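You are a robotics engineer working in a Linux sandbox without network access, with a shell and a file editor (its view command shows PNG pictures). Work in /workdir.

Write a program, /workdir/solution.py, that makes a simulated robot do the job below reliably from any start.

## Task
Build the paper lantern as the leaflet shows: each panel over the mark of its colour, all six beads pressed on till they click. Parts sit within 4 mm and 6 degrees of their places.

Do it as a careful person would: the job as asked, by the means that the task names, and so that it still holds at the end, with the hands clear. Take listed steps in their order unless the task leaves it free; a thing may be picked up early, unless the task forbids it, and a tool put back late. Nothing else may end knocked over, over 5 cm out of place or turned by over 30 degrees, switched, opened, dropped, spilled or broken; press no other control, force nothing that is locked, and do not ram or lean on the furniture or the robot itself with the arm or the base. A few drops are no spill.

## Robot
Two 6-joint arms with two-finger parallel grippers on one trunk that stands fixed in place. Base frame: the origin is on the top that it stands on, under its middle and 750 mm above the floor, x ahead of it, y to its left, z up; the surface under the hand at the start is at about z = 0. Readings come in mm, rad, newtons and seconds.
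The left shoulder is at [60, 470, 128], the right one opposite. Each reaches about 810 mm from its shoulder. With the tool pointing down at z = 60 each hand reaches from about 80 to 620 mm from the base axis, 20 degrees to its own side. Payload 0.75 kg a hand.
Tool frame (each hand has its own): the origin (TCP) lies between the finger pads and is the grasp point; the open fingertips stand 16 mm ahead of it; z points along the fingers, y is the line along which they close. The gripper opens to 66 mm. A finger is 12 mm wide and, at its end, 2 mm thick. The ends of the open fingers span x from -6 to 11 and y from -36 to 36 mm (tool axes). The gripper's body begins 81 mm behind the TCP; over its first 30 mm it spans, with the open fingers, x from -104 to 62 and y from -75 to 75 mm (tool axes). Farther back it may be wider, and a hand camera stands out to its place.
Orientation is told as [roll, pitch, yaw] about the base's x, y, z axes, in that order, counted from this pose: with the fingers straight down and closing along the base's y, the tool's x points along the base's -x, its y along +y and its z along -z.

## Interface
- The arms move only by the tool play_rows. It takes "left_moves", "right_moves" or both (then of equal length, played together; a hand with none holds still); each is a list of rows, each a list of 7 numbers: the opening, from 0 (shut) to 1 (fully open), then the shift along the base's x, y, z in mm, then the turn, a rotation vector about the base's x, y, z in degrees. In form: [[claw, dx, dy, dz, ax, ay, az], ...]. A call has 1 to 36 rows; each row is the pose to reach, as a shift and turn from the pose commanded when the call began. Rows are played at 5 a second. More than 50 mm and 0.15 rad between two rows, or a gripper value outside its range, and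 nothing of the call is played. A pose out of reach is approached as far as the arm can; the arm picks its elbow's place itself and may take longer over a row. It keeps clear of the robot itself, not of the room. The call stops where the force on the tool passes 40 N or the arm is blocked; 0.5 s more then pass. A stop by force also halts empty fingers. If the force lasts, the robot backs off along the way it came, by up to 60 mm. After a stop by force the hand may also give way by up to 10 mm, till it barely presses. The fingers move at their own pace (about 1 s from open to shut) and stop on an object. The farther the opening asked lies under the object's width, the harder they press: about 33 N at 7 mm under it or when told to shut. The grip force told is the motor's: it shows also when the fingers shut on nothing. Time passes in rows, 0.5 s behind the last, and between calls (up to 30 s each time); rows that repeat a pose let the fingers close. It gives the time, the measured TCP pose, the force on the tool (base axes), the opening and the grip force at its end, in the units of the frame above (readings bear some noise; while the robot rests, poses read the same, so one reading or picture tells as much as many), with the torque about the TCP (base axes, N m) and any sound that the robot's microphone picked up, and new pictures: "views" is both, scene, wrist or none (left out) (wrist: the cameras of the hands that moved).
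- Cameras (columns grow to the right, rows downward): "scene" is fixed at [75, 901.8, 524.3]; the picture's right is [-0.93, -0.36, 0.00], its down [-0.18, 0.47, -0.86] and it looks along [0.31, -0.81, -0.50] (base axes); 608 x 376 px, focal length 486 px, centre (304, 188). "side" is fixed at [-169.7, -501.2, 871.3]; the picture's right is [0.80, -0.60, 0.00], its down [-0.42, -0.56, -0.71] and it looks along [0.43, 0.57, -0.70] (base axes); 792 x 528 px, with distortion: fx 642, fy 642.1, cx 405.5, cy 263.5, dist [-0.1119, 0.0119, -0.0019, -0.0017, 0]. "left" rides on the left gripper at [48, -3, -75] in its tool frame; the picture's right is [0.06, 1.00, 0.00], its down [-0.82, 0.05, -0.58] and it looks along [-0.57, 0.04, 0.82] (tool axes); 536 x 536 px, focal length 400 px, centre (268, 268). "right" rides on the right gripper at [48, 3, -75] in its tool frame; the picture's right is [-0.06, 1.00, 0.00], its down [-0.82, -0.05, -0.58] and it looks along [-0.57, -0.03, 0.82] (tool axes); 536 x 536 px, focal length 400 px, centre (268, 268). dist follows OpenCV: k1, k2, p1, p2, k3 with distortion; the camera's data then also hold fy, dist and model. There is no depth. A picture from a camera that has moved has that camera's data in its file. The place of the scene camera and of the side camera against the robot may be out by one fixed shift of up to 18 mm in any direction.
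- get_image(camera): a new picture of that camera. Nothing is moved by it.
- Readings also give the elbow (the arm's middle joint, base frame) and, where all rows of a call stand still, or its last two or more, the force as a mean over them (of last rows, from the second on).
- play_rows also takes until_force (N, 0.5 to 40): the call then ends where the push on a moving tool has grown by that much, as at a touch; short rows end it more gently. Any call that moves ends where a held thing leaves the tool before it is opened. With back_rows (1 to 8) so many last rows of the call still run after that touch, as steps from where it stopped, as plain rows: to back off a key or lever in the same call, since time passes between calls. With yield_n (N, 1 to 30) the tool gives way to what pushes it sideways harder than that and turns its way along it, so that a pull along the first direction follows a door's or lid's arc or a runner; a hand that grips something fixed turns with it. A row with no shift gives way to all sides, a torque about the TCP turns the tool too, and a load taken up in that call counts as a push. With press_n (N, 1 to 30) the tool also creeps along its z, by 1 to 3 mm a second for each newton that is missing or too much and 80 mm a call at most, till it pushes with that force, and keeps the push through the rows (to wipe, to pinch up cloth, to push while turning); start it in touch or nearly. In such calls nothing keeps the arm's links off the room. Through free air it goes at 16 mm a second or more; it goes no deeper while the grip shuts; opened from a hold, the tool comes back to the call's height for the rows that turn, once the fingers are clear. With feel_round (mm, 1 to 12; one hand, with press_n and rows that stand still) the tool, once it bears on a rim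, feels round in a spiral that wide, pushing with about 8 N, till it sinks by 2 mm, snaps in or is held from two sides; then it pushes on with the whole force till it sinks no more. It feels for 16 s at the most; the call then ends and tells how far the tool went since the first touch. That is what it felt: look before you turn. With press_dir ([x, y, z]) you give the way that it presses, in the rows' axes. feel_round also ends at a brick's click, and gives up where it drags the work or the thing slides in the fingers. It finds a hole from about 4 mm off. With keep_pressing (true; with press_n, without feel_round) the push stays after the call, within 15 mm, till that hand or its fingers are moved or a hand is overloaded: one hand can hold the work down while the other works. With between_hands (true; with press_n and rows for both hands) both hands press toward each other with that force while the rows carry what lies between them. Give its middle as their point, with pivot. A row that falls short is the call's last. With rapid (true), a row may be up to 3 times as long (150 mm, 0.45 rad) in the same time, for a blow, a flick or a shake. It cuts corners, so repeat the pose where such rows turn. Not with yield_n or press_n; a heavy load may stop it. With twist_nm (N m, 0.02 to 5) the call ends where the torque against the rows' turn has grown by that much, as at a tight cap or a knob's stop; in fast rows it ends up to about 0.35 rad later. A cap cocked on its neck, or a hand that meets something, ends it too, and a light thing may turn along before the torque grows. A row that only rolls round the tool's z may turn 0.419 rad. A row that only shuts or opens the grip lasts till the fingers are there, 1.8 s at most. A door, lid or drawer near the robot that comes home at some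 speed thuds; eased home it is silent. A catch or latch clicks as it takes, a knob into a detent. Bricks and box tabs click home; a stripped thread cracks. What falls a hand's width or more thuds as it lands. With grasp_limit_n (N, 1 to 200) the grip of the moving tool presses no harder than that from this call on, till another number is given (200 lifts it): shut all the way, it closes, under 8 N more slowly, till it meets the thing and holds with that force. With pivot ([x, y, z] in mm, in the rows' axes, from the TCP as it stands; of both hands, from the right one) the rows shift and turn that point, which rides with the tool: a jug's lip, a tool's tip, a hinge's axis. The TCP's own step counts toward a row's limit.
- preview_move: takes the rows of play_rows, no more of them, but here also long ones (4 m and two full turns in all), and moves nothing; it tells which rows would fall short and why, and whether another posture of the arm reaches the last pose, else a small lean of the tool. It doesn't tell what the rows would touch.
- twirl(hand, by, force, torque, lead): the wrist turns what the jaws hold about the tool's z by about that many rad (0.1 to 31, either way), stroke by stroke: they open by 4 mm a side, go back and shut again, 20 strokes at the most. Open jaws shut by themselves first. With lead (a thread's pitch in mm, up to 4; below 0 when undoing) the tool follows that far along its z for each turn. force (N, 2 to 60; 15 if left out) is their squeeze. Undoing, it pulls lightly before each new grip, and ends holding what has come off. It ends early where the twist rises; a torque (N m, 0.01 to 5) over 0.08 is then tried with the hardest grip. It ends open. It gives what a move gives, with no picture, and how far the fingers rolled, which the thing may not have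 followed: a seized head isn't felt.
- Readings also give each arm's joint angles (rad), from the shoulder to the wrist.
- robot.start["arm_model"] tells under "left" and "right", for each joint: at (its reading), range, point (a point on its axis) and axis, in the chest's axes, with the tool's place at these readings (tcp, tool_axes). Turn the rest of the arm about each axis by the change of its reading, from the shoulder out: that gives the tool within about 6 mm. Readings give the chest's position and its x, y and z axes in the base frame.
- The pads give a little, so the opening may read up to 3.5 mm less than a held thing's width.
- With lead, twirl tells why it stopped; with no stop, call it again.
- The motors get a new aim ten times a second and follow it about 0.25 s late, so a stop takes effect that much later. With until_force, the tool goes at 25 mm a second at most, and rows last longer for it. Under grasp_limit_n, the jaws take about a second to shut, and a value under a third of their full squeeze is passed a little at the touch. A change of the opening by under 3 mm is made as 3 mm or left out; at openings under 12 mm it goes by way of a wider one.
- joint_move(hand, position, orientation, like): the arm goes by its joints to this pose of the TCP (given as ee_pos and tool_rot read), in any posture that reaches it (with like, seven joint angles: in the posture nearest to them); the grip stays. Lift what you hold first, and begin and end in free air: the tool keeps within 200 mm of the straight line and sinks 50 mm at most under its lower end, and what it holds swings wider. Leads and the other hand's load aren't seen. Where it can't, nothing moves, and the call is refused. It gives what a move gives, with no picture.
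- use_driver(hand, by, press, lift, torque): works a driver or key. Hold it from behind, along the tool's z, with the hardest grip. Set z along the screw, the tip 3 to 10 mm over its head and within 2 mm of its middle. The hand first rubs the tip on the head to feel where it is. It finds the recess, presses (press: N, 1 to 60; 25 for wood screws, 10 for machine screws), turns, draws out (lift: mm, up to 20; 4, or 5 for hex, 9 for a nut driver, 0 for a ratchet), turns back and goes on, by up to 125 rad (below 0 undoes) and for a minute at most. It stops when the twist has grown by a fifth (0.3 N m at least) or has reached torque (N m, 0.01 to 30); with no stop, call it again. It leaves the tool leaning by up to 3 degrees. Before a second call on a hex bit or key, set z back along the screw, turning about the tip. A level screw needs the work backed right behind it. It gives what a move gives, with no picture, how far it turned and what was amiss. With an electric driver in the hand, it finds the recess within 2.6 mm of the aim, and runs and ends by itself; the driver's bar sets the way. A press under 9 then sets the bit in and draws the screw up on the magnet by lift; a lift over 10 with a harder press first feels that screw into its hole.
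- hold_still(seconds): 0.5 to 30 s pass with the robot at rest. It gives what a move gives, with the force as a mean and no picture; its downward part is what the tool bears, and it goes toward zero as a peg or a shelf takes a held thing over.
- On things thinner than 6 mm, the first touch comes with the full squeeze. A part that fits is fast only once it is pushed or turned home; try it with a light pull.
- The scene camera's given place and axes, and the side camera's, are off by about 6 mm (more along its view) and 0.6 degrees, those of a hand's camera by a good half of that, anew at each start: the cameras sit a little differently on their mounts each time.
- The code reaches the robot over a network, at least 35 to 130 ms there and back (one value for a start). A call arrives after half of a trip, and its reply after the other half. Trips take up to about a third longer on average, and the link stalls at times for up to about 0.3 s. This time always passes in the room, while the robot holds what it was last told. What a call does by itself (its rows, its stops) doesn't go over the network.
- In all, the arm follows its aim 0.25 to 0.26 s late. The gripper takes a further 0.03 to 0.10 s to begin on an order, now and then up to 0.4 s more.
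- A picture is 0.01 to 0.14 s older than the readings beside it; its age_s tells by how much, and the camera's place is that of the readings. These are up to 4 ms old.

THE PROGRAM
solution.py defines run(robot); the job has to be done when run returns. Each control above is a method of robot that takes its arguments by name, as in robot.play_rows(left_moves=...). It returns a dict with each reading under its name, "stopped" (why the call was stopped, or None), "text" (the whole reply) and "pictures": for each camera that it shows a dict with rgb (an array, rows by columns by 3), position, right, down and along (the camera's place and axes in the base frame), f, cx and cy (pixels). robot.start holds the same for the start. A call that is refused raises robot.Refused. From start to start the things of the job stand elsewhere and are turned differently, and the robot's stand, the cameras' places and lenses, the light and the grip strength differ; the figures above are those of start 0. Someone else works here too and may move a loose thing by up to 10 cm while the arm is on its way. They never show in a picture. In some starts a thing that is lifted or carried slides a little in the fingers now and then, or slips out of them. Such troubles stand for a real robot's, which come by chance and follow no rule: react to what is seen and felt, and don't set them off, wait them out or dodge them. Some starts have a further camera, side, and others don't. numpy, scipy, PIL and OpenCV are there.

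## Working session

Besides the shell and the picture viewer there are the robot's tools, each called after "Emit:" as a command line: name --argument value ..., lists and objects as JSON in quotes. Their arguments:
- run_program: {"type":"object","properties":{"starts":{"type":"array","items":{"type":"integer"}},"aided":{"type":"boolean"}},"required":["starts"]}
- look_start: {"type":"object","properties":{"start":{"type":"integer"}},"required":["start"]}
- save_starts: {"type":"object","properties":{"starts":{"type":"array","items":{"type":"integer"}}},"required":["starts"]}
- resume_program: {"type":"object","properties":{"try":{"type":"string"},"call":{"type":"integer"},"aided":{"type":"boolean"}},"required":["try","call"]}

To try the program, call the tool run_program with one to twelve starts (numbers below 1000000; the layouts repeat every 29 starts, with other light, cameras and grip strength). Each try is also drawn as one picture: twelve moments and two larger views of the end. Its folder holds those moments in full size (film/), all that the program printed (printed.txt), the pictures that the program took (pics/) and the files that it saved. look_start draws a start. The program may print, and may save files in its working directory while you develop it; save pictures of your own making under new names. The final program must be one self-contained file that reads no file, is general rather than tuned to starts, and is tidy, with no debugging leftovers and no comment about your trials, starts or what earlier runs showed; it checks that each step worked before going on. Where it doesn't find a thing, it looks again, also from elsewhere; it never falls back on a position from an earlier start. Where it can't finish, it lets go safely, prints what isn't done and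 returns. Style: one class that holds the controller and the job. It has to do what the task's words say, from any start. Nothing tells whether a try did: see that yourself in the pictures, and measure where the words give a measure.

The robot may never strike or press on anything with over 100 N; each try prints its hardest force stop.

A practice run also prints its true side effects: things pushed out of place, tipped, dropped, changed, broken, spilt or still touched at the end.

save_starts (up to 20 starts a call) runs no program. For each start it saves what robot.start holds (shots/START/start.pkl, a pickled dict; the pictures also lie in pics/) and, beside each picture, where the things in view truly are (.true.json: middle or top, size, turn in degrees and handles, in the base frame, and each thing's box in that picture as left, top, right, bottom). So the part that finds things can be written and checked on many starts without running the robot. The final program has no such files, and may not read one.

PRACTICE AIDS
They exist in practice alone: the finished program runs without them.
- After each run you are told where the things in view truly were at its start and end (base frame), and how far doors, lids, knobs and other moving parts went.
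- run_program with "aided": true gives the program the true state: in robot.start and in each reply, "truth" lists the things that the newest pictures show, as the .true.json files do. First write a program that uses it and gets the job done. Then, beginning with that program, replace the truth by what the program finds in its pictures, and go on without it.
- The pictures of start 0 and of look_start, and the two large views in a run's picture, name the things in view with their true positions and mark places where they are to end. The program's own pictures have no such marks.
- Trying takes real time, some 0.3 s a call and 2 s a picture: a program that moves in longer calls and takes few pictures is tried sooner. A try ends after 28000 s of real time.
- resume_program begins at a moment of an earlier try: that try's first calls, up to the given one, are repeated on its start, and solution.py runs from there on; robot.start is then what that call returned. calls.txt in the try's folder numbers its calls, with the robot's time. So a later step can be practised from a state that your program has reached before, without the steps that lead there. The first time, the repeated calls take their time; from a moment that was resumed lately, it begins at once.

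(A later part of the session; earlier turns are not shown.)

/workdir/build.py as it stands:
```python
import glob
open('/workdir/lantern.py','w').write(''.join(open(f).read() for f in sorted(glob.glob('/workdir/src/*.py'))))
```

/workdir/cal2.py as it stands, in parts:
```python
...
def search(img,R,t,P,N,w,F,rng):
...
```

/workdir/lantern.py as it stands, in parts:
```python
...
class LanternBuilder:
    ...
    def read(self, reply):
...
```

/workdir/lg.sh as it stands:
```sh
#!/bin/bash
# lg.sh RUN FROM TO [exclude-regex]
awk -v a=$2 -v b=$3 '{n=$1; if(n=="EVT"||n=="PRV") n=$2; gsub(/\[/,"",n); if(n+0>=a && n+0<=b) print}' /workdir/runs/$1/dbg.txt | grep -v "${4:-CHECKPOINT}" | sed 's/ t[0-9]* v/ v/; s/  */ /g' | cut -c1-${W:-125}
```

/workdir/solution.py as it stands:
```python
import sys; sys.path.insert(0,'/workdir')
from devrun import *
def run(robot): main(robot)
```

```bash
cd /workdir && cat src/b_vision.py
```

```text
# ---------------------------------------------------------------- edge models
# A model is an array with one row a point: place, outward normal, normal of its face, tint.

def edge_points(places, outward, face, tint):
    places = np.asarray(places, float)
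    return np.hstack([places] + [np.broadcast_to(part, places.shape)
                                 for part in (outward, face, TINT[tint])])


def placed(model, frame):
    rot = frame[:3, :3].T
    return np.hstack([apply(frame, model[:, :3]), model[:, 3:6] @ rot, model[:, 6:9] @ rot,
                      model[:, 9:]])


def circle_edge(centre, radius, count, tint, outward=1):
    spokes = np.array([level(a) for a in np.arange(count) * 2 * np.pi / count])
    return edge_points(centre + radius * spokes, outward * spokes, UP, tint)


def box_edge(centre, along, across, corner, tint, spacing=5.0):
    """The outline of a rectangle with the two half sides given, leaving out its corners."""
    face = unit(np.cross(along, across))
    sides = []
    for side, other in ((along, across), (across, along)):
        half = max(np.linalg.norm(side) - corner, 0.0)
        steps = np.linspace(-half, half, int(2 * half / spacing) + 2)[:, None] * unit(np.array(side))
        for sign in (1, -1):
            out = sign * np.array(other, float)
            sides.append(edge_points(centre + steps + out, unit(out), face, tint))
    return np.vstack(sides)


def hexagon_edge(height):
    rim = [(84.9, y, height) for y in np.linspace(-42, 42, 12)]
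    return edge_points(rim, (1, 0, 0), UP, "any")


def outline(shape, eye, spacing=3.0, tint="any"):
    """The model of the outline that a shape shows to an eye."""
    ahead = unit(shape[0].mean(0) - eye)
    across = np.linalg.svd(ahead[None])[2][1:]

    def flat(points):
        return (1000 * (points - eye) @ across.T / ((points - eye) @ ahead)[:, None]).astype(np.float32)

    rims = [piece[cv2.convexHull(flat(piece), returnPoints=False)[:, 0]] for piece in shape]
    parts = []
    for k, rim in enumerate(rims):
        sides = np.roll(rim, -1, axis=0) - rim
        ends = np.cumsum(np.linalg.norm(np.cross(sides, unit(rim - eye)), axis=1) + 1e-9)
        steps = np.arange(spacing / 2, ends[-1], spacing)
        side = np.searchsorted(ends, steps)
        share = 1 - (ends[side] - steps) / np.diff(np.r_[0, ends])[side]
        places = rim[side] + sides[side] * share[:, None]
        face = unit(eye - places)
        outward = unit(np.cross(sides[side], face))
        outward *= np.sign(((places - rim.mean(0)) * outward).sum(1))[:, None]
        shown = np.ones(len(places), bool)
        for other in rims[:k] + rims[k + 1:]:
            shown &= ~within(flat(other), flat(places + 0.5 * outward))
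        parts.append(edge_points(places, outward, face, tint)[shown])
    return np.vstack(parts)


def within(polygon, points):
    """Which points lie in a convex polygon."""
    sides = np.roll(polygon, -1, axis=0) - polygon
    inward = unit(sides[:, ::-1] * (1, -1))
    inward *= np.sign(((polygon.mean(0) - polygon) * inward).sum(1))[:, None]
    return (points @ inward.T >= (polygon * inward).sum(1)).all(1)


def post_model(eye):
    """The outlines of the post and its pin, densest at their ends."""
    body, pin = outline(SHAPES["post"], eye, 0.7), outline(SHAPES["post"][1:], eye, 0.7)
    model = np.vstack([body[body[:, 2] < 143.6], pin[(pin[:, 2] > 144) | (eye[2] > 150)]])
    at_end = np.abs(model[:, 2:3] - (0, POST_SHOULDER, 162)).min(1) < 2.5
    return np.vstack([model[at_end | (np.arange(len(model)) % 5 == 0)], circle_edge(164 * UP, 1.3, 10, "any")])


def bead_model(eye):
    return outline(SHAPES["bead"], eye, 1.0, "gold")


def candle_model(eye):
    flame = outline(SHAPES["candle"][1:], eye, 1.5, "gold")
    return np.vstack([outline(SHAPES["candle"][:1], eye, 2.5), flame[(flame[:, 2] > 50) | (eye[2] > 90)],
                      circle_edge(49.6 * UP, 15.8, 30, "dark")])


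def panel_model(colour, eye):
    """The outline, the top of the tab and the frame that is printed on the faces."""
    ink = "green" if colour == "red" else "red"
    face = (np.sign(eye[0]) * 2.5, 0, 69.5)
    frame = [box_edge(face, (0, np.sign(eye[0]) * (26 + side), 0), (0, 0, 55 + side), 3, ink, 6) for side in (1, -1)]
    frame[1][:, 3:6] *= -1
    return np.vstack([outline(SHAPES["panel"], eye, 4), box_edge(151.8 * UP, (5.8, 0, 0), (0, 27.8, 0), 2, "any", 3),
                      *frame])


def side_angle(side):
    return np.pi / 6 + side * np.pi / 3


def base_marks(colours):
    return np.vstack([placed(box_edge((53, 0, BASE_TOP), (8.15, 0, 0), (0, 22.2, 0), 5, colour),
                             yawed(side_angle(side))) for side, colour in enumerate(colours)])


@functools.lru_cache
def base_model(colours):
    parts = [base_marks(colours), circle_edge((0, 0, 39.6), 24.2, 36, "yellow")]
    for side, colour in enumerate(colours):
        wall = [box_edge((85.2, 0, 19.8), (0, 25.3, 0), (0, 0, 7.45), 3, colour),
                box_edge((72.3, 0, BASE_TOP), (5.55, 0, 0), (0, 31.25, 0), 4, "dark", 7),
                hexagon_edge(BASE_TOP)]
        parts.append(placed(np.vstack(wall), yawed(side_angle(side))))
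        parts.append(circle_edge(POST_CIRCLE * level(side * np.pi / 3) + BASE_TOP * UP, 7.9, 16, "dark"))
    return np.vstack(parts)


def frame_model(colours, posts, eye):
    """The base with the posts that stand in it at these poses."""
    shown = [placed(outline(SHAPES["post"], apply(inverse(post), eye), 5), post) for post in posts]
    return np.vstack([base_model(tuple(colours))] + [model[model[:, 2] > BASE_TOP + 2] for model in shown])


def roof_circles():
    return np.vstack([circle_edge(ROOF_THICK * UP, 53.7, 48, "yellow"),
                      circle_edge(ROOF_THICK * UP, 45.7, 48, "yellow", -1)])


def roof_model():
    parts = [roof_circles()]
    for side in range(6):
        wall = [box_edge((SLOT_APOTHEM, 0, ROOF_THICK), (4.35, 0, 0), (0, 31.3, 0), 3, "dark", 5),
                hexagon_edge(ROOF_THICK)]
        parts.append(placed(np.vstack(wall), yawed(side_angle(side))))
        parts.append(circle_edge(POST_CIRCLE * level(side * np.pi / 3) + ROOF_THICK * UP, 3.5, 8, "dark"))
    return np.vstack(parts)


MODELS = {"post": post_model, "candle": candle_model, "bead": bead_model, "roof": roof_model(),
          "board": box_edge(BOARD_TOP * UP, (155, 0, 0), (0, 110, 0), 14, "any", 8)}


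# ---------------------------------------------------------------- pictures
# A view is a dict: soft (the smoothed picture), free (its pixels that are clear of the fingers), cam (the camera's
# pose), f and middle (in pixels), and the arm that took it with its joint angles q.

def project(view, points):
    local = apply(inverse(view["cam"]), points)
    return local[..., :2] / np.maximum(local[..., 2:], 1e-3) * view["f"] + view["middle"]


def sight(view, pixels):
    """Unit lines of sight through these pixels."""
    flat = (np.asarray(pixels, float) - view["middle"]) / view["f"]
    return unit(np.concatenate([flat, np.ones_like(flat[..., :1])], -1) @ view["cam"][:3, :3].T)


def on_level(view, pixels, height):
    rays, eye = sight(view, pixels), view["cam"][:3, 3]
    return eye + rays * (height - eye[2]) / np.minimum(rays[..., 2:], -1e-3)


def sample(image, pixels):
    pixels = pixels.astype(np.float32)
    return cv2.remap(image, pixels[..., 0], pixels[..., 1], cv2.INTER_LINEAR,
                     borderMode=cv2.BORDER_REPLICATE)


def in_sight(view, pixels):
    """Which pixels lie in the picture and clear of the fingers."""
    columns, rows = np.moveaxis(np.clip(pixels + 0.5, 0, np.array(view["free"].shape[::-1]) - 1).astype(int), -1, 0)
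    return view["free"][rows, columns] > 0


def find_edges(view, model, reach):
    """Looks across each visible model point for its edge, up to reach pixels away.

    Gives the points that were looked for, the edges' normals in the picture, how far along these
    the edges lie, and which were found."""
    facing = (unit(view["cam"][:3, 3] - model[:, :3]) * model[:, 6:9]).sum(1) > 0.22
    model = model[facing & in_sight(view, project(view, model[:, :3]))]
    if not len(model):
        return np.zeros((0, 3)), np.zeros((0, 2)), np.zeros(0), np.zeros(0, bool)
    points, tint = model[:, :3], model[:, 9:]
    pixels = project(view, points)
    along = unit(project(view, points + 0.1 * np.cross(model[:, 6:9], model[:, 3:6])) - pixels)
    normal = along[:, ::-1] * (1, -1)
    normal *= np.sign(((project(view, points + 0.1 * model[:, 3:6]) - pixels) * normal).sum(1))[:, None]
    steps = np.arange(-reach - 1.5, reach + 1.6, 0.5)
    across = pixels[:, None] + steps[:, None] * normal[:, None]
    profile = sum(sample(view["soft"], across + k * along[:, None]) for k in (-1, 0, 1)) / 3
    change = profile[:, :-2] - profile[:, 2:]
    slope = np.where(tint.any(1)[:, None], (change * tint[:, None]).sum(2),
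                     0.6 * np.linalg.norm(change, axis=2))
    steps = steps[1:-1]
    best = (slope * np.exp(-0.5 * (steps / reach) ** 2))[:, 1:-1].argmax(1) + 1
    before, peak, after = (slope[np.arange(len(best)), best + k] for k in (-1, 0, 1))
    offset = steps[best] + 0.5 * np.clip(0.5 * (before - after)
                                         / np.minimum(before - 2 * peak + after, -1e-6), -1, 1)
    return points, normal, offset, (peak > 4) & (peak >= before) & (peak >= after)


def fit_pose(views, shape, frame, reaches, slack, hidden=None, about=None):
    """Fits a part's pose to the edges in the views, each of which may be a little off the others.

    slack says how far each of turn and shift may be from the pose given (about another frame, if given);
    hidden(view, points) marks covered points. Gives the pose, how many points were looked for, how many
    and what share of them fit, and the information."""
    first, drifts = frame, np.zeros((len(views), 2))
    play = [0.5 * view["f"] / np.linalg.norm(view["cam"][:3, 3] - frame[:3, 3]) for view in views]
    prior = np.diag(1 / np.square(np.r_[slack, np.repeat(play, 2) * (1 if len(views) > 1 else 1e-3)]))
    if about is not None:
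        change = np.kron(np.eye(2), about[:3, :3].T) @ lever(about[:3, 3], frame[:3, 3])
        prior[:6, :6] = change.T @ prior[:6, :6] @ change
    for reach in reaches:
        rows, offsets, looked = [], [], 0
        for k, view in enumerate(views):
            model = seen_from(view, shape, frame)
            if hidden:
                model = model[~hidden(view, model[:, :3])]
            points, normal, offset, found = find_edges({**view, "middle": view["middle"] + drifts[k]},
                                                       model, reach)
            looked += len(points)
            points, normal = points[found], normal[found]
            local = apply(inverse(view["cam"]), points)
            pull = np.c_[normal, -(normal * local[:, :2]).sum(1) / local[:, 2]] * view["f"] / local[:, 2:]
            pull = pull @ view["cam"][:3, :3].T
            rows.append(np.c_[np.cross(points - frame[:3, 3], pull), pull,
                              np.kron(np.eye(len(views))[k], normal)])
            offsets.append(offset[found])
        rows, offsets, step = np.vstack(rows), np.concatenate(offsets), np.zeros(len(prior))
        for scale in (reach, reach / 2, reach / 4, reach / 5, reach / 5):
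            weight = 1 / (1 + ((offsets - rows @ step) / scale) ** 2) / max(1.0, reach / 2) ** 2
            information = rows.T @ (rows * weight[:, None])
            step = np.linalg.solve(information + prior, rows.T @ (weight * offsets)
                                   - prior @ np.r_[gap(first, frame), drifts.ravel()])
        frame, drifts = nudged(frame, step[:6]), drifts + step[6:].reshape(-1, 2)
    good = np.exp(-np.square((offsets - rows @ step) / max(0.9, 0.7 * np.mean(play)))).sum()
    return Record(frame=frame, looked=looked, good=good, share=good / max(looked, 1), information=information[:6, :6])


def edge_maps(view):
    """For eight directions, how surely an edge runs across that direction near each pixel."""
    if "edges" not in view:
        dx, dy = (cv2.Sobel(view["soft"], -1, *order, scale=1 / 8) for order in ((1, 0), (0, 1)))
        maps = []
        for x, y, _ in map(level, np.arange(8) * np.pi / 8):
            rise = np.linalg.norm(x * dx + y * dy, axis=2) - 2 * np.linalg.norm(y * dx - x * dy, axis=2)
            maps.append(cv2.dilate(np.clip(rise / 10, 0, 1).astype(np.float32), np.ones((3, 3))))
        view["edges"] = np.where(view["free"] > 0, np.array(maps), np.nan)
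    return view["edges"]


def seen_from(view, shape, frame):
    """The model in its place; shape is a model, or gives one for an eye in the part's frame."""
    return placed(shape(apply(inverse(frame), view["cam"][:3, 3])) if callable(shape) else shape, frame)


def match(views, shape, frame, shifts):
    """How well the views show a model's edges at each of these small shifts from a pose."""
    total, seen, count = np.zeros((3, len(shifts)))
    for view in views:
        model = seen_from(view, shape, frame)
        points = model[:, :3]
        along = project(view, points + 0.1 * np.cross(model[:, 6:9], model[:, 3:6])) - project(view, points)
        bins = np.round(np.arctan2(along[:, 0], -along[:, 1]) * 8 / np.pi).astype(int) % 8
        maps = edge_maps(view)
        pixels = np.clip(project(view, points + shifts[:, None]) + 0.5, 0, maps.shape[1] - 1).astype(int)
        found = maps[bins, pixels[..., 1], pixels[..., 0]]
        total, seen, count = total + np.nansum(found, 1), seen + np.isfinite(found).sum(1), count + len(points)
    return total / np.maximum(seen, 0.6 * count).clip(1)


def scan(views, shape, frame, extent, step=2.0):
    """The poses within the (x, y) extent of a pose at which a shape matches, the best first."""
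    tile = np.arange(-20, 20, step)
    tile = np.array([(x, y, 0) for x in tile for y in tile])
    found = []
    for x, y in itertools.product(*(np.arange(-reach + 20, reach + 20, 40) for reach in extent)):
        middle = shifted(frame, (x, y, 0))
        scores = match(views, shape, middle, tile)
        for _ in range(2):
            best = scores.argmax()
            found.append((scores[best], shifted(middle, tile[best])))
            scores[np.linalg.norm(tile - tile[best], axis=1) < 14] = 0
    return sorted(found, key=lambda item: -item[0])


def colour_masks(view):
    hue, saturation, value = cv2.split(cv2.cvtColor(view["soft"] / 255, cv2.COLOR_RGB2HSV))
    return {"yellow": (hue > 42) & (hue < 75) & (saturation > 0.3) & (value > 0.55),
            "green": (hue > 100) & (hue < 175) & (saturation > 0.22) & (value > 0.3),
            "red": (np.abs(wrap(hue, 360)) < 16) & (saturation > 0.45) & (value > 0.55)}


def find_base(view):
    """Guesses at the base's pose and its marks' colours from patches of the marks' size."""
    patches = []
    for colour, mask in colour_masks(view).items():
        mask = cv2.morphologyEx(mask.astype(np.uint8), cv2.MORPH_OPEN, np.ones((3, 3)))
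        for outline in cv2.findContours(mask, cv2.RETR_LIST, cv2.CHAIN_APPROX_NONE)[0]:
            flat = on_level(view, outline[:, 0], BASE_TOP)[:, :2].astype(np.float32)
            centre, size, turn = cv2.minAreaRect(flat)
            if 30 < max(size) < 56 and 10 < min(size) < 24:
                patches.append((colour, np.array(centre), np.radians(turn + 90 * (size[0] > size[1]))))
    guesses = []
    for (_, centre, across), flip in itertools.product(patches, (0, np.pi)):
        marks = np.array([53 * level(across + flip + k * np.pi / 3)[:2] for k in range(6)])
        pairs = [(k, patch) for k in range(6) for patch in patches
                 if np.linalg.norm(centre - marks[0] + marks[k] - patch[1]) < 14]
        colours = {k % 3: patch[0] for k, patch in pairs}
        if len(set(colours.values())) == 2 and len(colours) == 2:
            colours[3 - sum(colours)] = ({"red", "yellow", "green"} - set(colours.values())).pop()
        if len(pairs) >= 3 and len(set(colours.values())) == 3:
            middle = np.mean([patch[1] - marks[k] for k, patch in pairs], 0)
            guesses.append((len(pairs), yawed(across + flip - np.pi / 6, (*middle, 0)),
                            tuple(colours[k % 3] for k in range(6))))
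    return [guess[1:] for guess in sorted(guesses, key=lambda guess: -guess[0])[:3]]


def find_roof(view, middle, extent):
    """Yields guesses at the roof's pose, also on top of something: its circles give the place, its slots the turn."""
    for rise in (0, 20):
        for _, frame in scan([view], roof_circles()[::2], pose(None, middle + rise * UP), extent, 2.5)[:3]:
            turns = [frame @ yawed(angle) for angle in np.radians(np.arange(0, 60, 2))]
            yield max(turns, key=lambda turn: match([view], MODELS["roof"], turn, np.zeros((1, 3)))[0])


def find_panels(views, middle, extent):
    """Guesses at the poses and colours of upright panels, from the tops of their tabs."""
    top = box_edge(152 * UP, (6, 0, 0), (0, 28, 0), 2, "any", 6)
    found = [item for turn in np.radians(np.arange(0, 180, 5))
             for item in scan(views, top, yawed(turn, middle), extent)]
    masks, guesses = [colour_masks(view) for view in views], []
    for _, frame in sorted((item for item in found if item[0] > 0.76), key=lambda item: -item[0]):
        places = apply(frame, [(0, y, 152) for y in range(-24, 25, 6)])
        shares = {colour: np.mean([sample(mask[colour].astype(np.float32), project(view, places)[None])
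                                   for view, mask in zip(views, masks)]) for colour in masks[0]}
        colour = max(shares, key=shares.get)
        if shares[colour] > 0.3 and all(apart(frame, guess[0]) > 8 for guess in guesses):
            guesses.append((frame, colour))
    return guesses


def bars(view):
    """How surely each pixel lies in a pale bar of a lying post's width with two sharp flanks."""
    grey, grid, best = view["soft"].mean(2), np.mgrid[-20:21, -20:21].T, 0
    layers = np.dstack([grey / 2, grey - cv2.GaussianBlur(grey, (0, 0), 2.5)])
    for x, y, _ in map(level, np.arange(24) * np.pi / 24):
        across, along = grid @ (x, y), grid @ (-y, x)
        kernel = across * np.exp(-across ** 2 / 1.5 - along ** 2 / 200)
        rise = cv2.filter2D(layers, -1, kernel / np.abs(kernel).sum())
        flanks = [cv2.dilate((side * rise).min(2), np.uint8((abs(side * across + 5.5) < 2.2) & (abs(along) < 0.8)))
                  for side in (1, -1)]
        best = np.maximum(best, np.minimum(*flanks))
    return np.clip((best - 1.8) / 2, 0, 1)


def likeness(view, kind):
    """How much each pixel has the white of the candle, a post's look, the gold of a bead or a panel's colour."""
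    hue, saturation, value = cv2.split(cv2.cvtColor(view["soft"] / 255, cv2.COLOR_RGB2HSV))
    if kind == "candle":
        return np.clip((0.3 - saturation) / 0.12, 0, 1) * np.clip((value - 0.55) / 0.3, 0, 1)
    if kind == "post":
        return cv2.dilate(bars(view) * ((abs(hue - 42) < 14) & (saturation > 0.15) & (value > 0.55)), np.ones((5, 5)))
    middle, off, least, sure = HUES[kind]
    hue = wrap(hue - middle, 360)
    if kind == "yellow":
        saturation += hue / 60    # wood is both paler and redder
    return (np.clip((saturation - least) / (sure - least), 0, 1) * np.clip((value - 0.2) / 0.2, 0, 1)
            * (np.abs(hue) < off)).astype(np.float32)


def spots(views, kind, middle, extent, radius, hidden):
    """Places level with middle that have the kind's colour over the radius and not around, the best first."""
    grid = np.stack(np.meshgrid(*(np.arange(-reach, reach, radius / 6) for reach in extent), [0]), -1)
    grid = grid[:, :, 0] + middle
    spread = np.hypot(*np.mgrid[-12:13, -12:13])
    scores = []
    for view in views:
        pixels = project(view, grid)
        shown = in_sight(view, pixels)
        shown[shown] = ~hidden(view, grid[shown])
        shown, means = shown.astype(np.float32), []
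        for ring in (spread < 5.5, (spread > 8.5) & (spread < 12)):
            total, weight = (cv2.filter2D(layer, -1, (ring / ring.sum()).astype(np.float32))
                             for layer in (sample(likeness(view, kind), pixels) * shown, shown))
            means.append(np.where(weight > 0.5, total / np.maximum(weight, 0.5), np.nan))
        scores.append(means[0] - means[1])
    score = np.nansum(scores, 0) / (np.isfinite(scores).sum(0) + 0.3)
    peaks = (score == cv2.dilate(score, np.ones((13, 13)))) & (score > 0.15)
    return sorted(zip(score[peaks], grid[peaks]), key=lambda spot: -spot[0])


def with_evidence(view, part, known):
    """The view with two more layers: how much each pixel looks like the part, and whether it could show it."""
    like = cv2.morphologyEx(likeness(view, part.colour or part.kind), cv2.MORPH_CLOSE, np.ones((5, 5)))
    telling = view["free"].copy()
    for other in (other for other in known if other.kind in (*KINDS, "base")):
        cover = np.zeros_like(telling)
        for piece in other.shape:
            pixels = project(view, apply(other.frame, piece)).clip(-5000, 5000)
            cv2.fillConvexPoly(cover, cv2.convexHull(pixels.astype(np.int32)), 1)
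        unlike = other.seat is None and other.colour not in (None, part.colour)
        telling[cv2.dilate(cover, np.ones((5, 5))) > unlike * 2 * like] = 0
    return {**view, "evidence": cv2.GaussianBlur(np.dstack([like * telling, telling]).astype(np.float32), (0, 0), 1.5)}


def ends_shown(views, part, frame):
    """From -1 to 1: how much more the views look like a post or a panel just within its ends than just beyond."""
    length, half = 2 * KINDS[part.kind].middle, part.shape[0][:, 1].max()
    places = apply(frame, [(0, y * half, z) for z in (6, length - 6, -7, length + 7) for y in (-0.6, 0, 0.6)])
    found = np.array([sample(view["evidence"], project(view, places)[None])[0, :, 0] for view in views])
    return found[:, :6].mean() - found[:, 6:].mean()


def fallen_pose(views, part, middle, extent, random):
    """The pose of its middle at which a post or a panel, turned anyhow, best covers its colour, and how well."""
    half = part.shape[0].max(0) * (1, 1, 0) + KINDS[part.kind].middle * UP
    lines = np.r_[half[1] * np.array([-0.9, 0, 0.9]), -half[1] - 8, half[1] + 8]
    probes = np.array(list(itertools.product([0], lines, np.linspace(-1, 1, 11) * half[2])))
    inside = np.abs(probes[:, 1]) < half[1]
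    middles = middle + random.uniform(-1, 1, (20000, 3)) * extent
    turns = Rotation.from_euler("ZYZ", random.normal(np.pi / 2, (9, 0.4, 9), (20000, 3)))
    for scale in np.geomspace(1, 0.04, 16):
        axes, (scores, shares) = turns.as_matrix(), np.zeros((2, len(middles)))
        for view in views:
            found = sample(view["evidence"], project(view, middles[:, None] + probes @ axes.transpose(0, 2, 1)))
            (colour, shown), beside = found[:, inside].mean(1).T, found[:, ~inside, 0].mean(1)
            away = view["cam"][:3, 3] - middles
            area = np.abs(away[:, None] @ axes)[:, 0] @ (1 / half) / np.linalg.norm(away, axis=1) ** 3
            scores += area * (colour - 0.7 * beside - 0.4 * (1 - scale) * shown)
            shares += (colour - 0.7 * beside) / len(views)
        best = np.argsort(-scores)[:60]
        result = pose(axes[best[0]], middles[best[0]]), shares[best[0]]
        middles = np.repeat(middles[best], 40, 0) + scale * random.normal(0, 12, (2400, 3))
        middles = middles.clip((0, -400, 3), (570, 800, 110))
        turns = Rotation.from_rotvec(scale * random.normal(0, 0.2, (2400, 3))) * turns[np.repeat(best, 40)]
    return result


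def hole_evidence(views, frame):
    """From -1 to 1: whether a bead's hole is dark in the views that should show it."""
    votes = []
    for view in views:
        if unit(frame[:3, 3] - view["cam"][:3, 3]) @ frame[:3, 2] > 0.45:
            places = np.vstack([UP, circle_edge((0, 0, 0), 6, 12, "any")[:, :3]])
            red = sample(view["soft"], project(view, apply(frame, places))[None])[0, :, 0]
            votes.append(np.clip((0.55 - red[0] / np.median(red[1:])) / 0.15, -1, 1))
    return np.mean(votes) if votes else 0.0


def meeting(views, kind, spot, radius):
    """Where the lines of sight to a patch of the kind's colour near the spot meet."""
    normal = np.diag([1e-3, 1e-3, 0.03])
    pull = normal @ spot
    for view in views:
        found = spots([view], kind, spot, (4 * radius, 4 * radius), radius, lambda _, grid: grid[:, 2] < 0)
        for _, place in [item for item in found if np.linalg.norm(item[1] - spot) < 1.7 * radius][:1]:
            ray = unit(place - view["cam"][:3, 3])
            across = np.eye(3) - np.outer(ray, ray)
            normal, pull = normal + across, pull + across @ place
    return np.linalg.solve(normal, pull)


def tipped_axes(*tilts):
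    """Up, and for each (tilt, count) so many directions all round at that tilt."""
    return [UP] + [np.cos(tilt) * UP + np.sin(tilt) * level(k * 2 * np.pi / count)
                   for tilt, count in tilts for k in range(count)]
```

```bash
cd /workdir && for r in runs/069_* runs/072_* runs/075_*; do echo -n "$r "; grep -E "locate take panel" $r/dbg.txt | python3 -c "
import sys,re,numpy as np
o=[]
for l in sys.stdin:
    v=[float(x) for x in re.findall(r'\[([^\]]*)\]',l)[-1].split()]; s=re.search(r'share ([\d.]+)',l)[1]; o.append('(%.0f,%.0f|%s)'%(v[0],v[1],s[1:]))
print(' '.join(o))"; done; W=150 ./lg.sh 075_start239 596 612 | grep -v ^PRV | head -30
```

```text
runs/069_start203 (-0,1|.59) (-1,0|.67) (-2,-1|.70) (-1,-2|.67) (-3,-1|.64) (-1,1|.61)
runs/069_start205 (-3,0|.60) (0,-2|.59) (-4,-2|.60)
runs/069_start208 (-4,1|.44) (-3,-1|.49) (-1,-1|.56) (-3,-1|.48) (-6,0|.47) (-7,-2|.51)
runs/069_start211 (-4,1|.58) (-2,-2|.56) (-6,-0|.63) (-4,-2|.58) (-4,-0|.56) (-4,0|.55)
runs/069_start215 (-3,0|.56) (0,-1|.54) (-5,-0|.65) (-4,-1|.65) (-2,-1|.62) (-2,-2|.49)
runs/069_start220 (-1,-2|.58) (-1,-2|.59) (-1,-2|.72) (-2,-2|.64) (-4,-3|.69) (-2,-2|.70)
runs/072_start204 (-4,-0|.47) (-2,-1|.58) (-4,-1|.69) (-4,1|.56) (2,0|.51) (-2,1|.59)
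runs/072_start207 (-2,2|.66) (2,-0|.60) (0,2|.31) (3,2|.64) (-1,0|.78) (-5,3|.66) (-6,0|.49)
runs/072_start212 (-1,1|.59) (-1,0|.65) (-4,-0|.71) (-3,1|.63) (-3,2|.72) (-2,1|.57)
runs/072_start222 (-2,-1|.48) (-2,1|.54) (-4,-0|.66) (-4,-2|.58) (-4,-1|.56) (-2,-2|.54)
runs/072_start223 (0,2|.61) (-2,-1|.59) (-3,1|.61) (-1,0|.59) (-2,1|.59) (-1,2|.60)
runs/072_start224 (-1,-0|.58) (-1,-1|.56) (-0,-0|.63) (-3,-2|.61) (-1,-0|.57) (-0,-0|.65)
runs/072_start228 (-2,-1|.45) (-1,-2|.54) (-5,-1|.54) (-2,-2|.55) (-2,-1|.42) (-3,-2|.55)
runs/072_start230 (-1,1|.50) (-3,2|.41) (0,1|.56) (-1,1|.42) (-1,-6|.41) (-0,3|.51)
runs/075_start235 (-2,-0|.64) (-2,2|.53) (-3,-0|.72) (0,1|.60) (-1,-2|.63) (-2,-1|.62)
runs/075_start236 (-3,2|.58) (0,-0|.54) (-7,1|.54) (-4,-0|.70) (-4,1|.47) (-5,-0|.30) (-3,1|.58)
runs/075_start238 (-1,-0|.57) (-1,-1|.64) (-0,-1|.66) (-0,-2|.58) (-2,-3|.57) (0,0|.46)
runs/075_start239 (-2,1|.61) (-0,-3|.53) (-9,-1|.46) (-6,-3|.57) (-9,-2|.55) (-2,-2|.25) (-3,1|.69)
runs/075_start242 (-1,0|.46) (-2,1|.54) (-2,-0|.69) (-0,1|.60) (-3,1|.52) (-0,3|.61)
runs/075_start250 (-4,1|.56) (-2,-0|.62) (-6,-0|.63) (-6,-0|.55) (-5,1|.64) (-5,-4|.57)
runs/075_start255 (-1,0|.54) (-1,1|.67) (-1,0|.61) (-3,-0|.57) (-1,1|.59) (-0,1|.55)
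runs/075_start260 (-3,2|.61) (-0,-1|.54) (-3,2|.66) (-3,0|.55) (-2,1|.54) (-3,-0|.51)
[596 v136] grip left 66.0 -> 65.9 0.0
[596 v136] plan right panel [ 478. -120. 6.] score -3.2 lean 50 cpu 0.0
[598 v137] locate take panel 1 share 0.53 good 46 [-0.5 -0.5 0.1] [-0.5 -2.6 -0. ]
[601 v137] settle 1.07 in 3
[602 v137] slide lag [-0.8 -0. 0.9] [-5.5, -2.5, -0.5] open 25.9
[603 v137] grip right 0 -> 11.1 32.5
[610 v139] locate hand_over panel 2 share 0.57 good 111 [ 1.2 0.6 -2.5] [-0.6 -0.4 -1.6]
[612 v139] settle 0.90 in 2
```

```bash
cd /workdir && python3 build.py && cp lantern.py solution.py && cp lantern.py final_v1.py && cp -r src src_v13 && python3 -c "import ast;ast.parse(open('solution.py').read())" && grep -n "open(\|import " solution.py
```

```text
2:import functools
3:import itertools
4:import re
5:from types import SimpleNamespace as Record
7:import cv2
8:import numpy as np
9:from scipy.sparse.csgraph import dijkstra
10:from scipy.spatial import ConvexHull
11:from scipy.spatial.distance import cdist
12:from scipy.spatial.transform import Rotation
```

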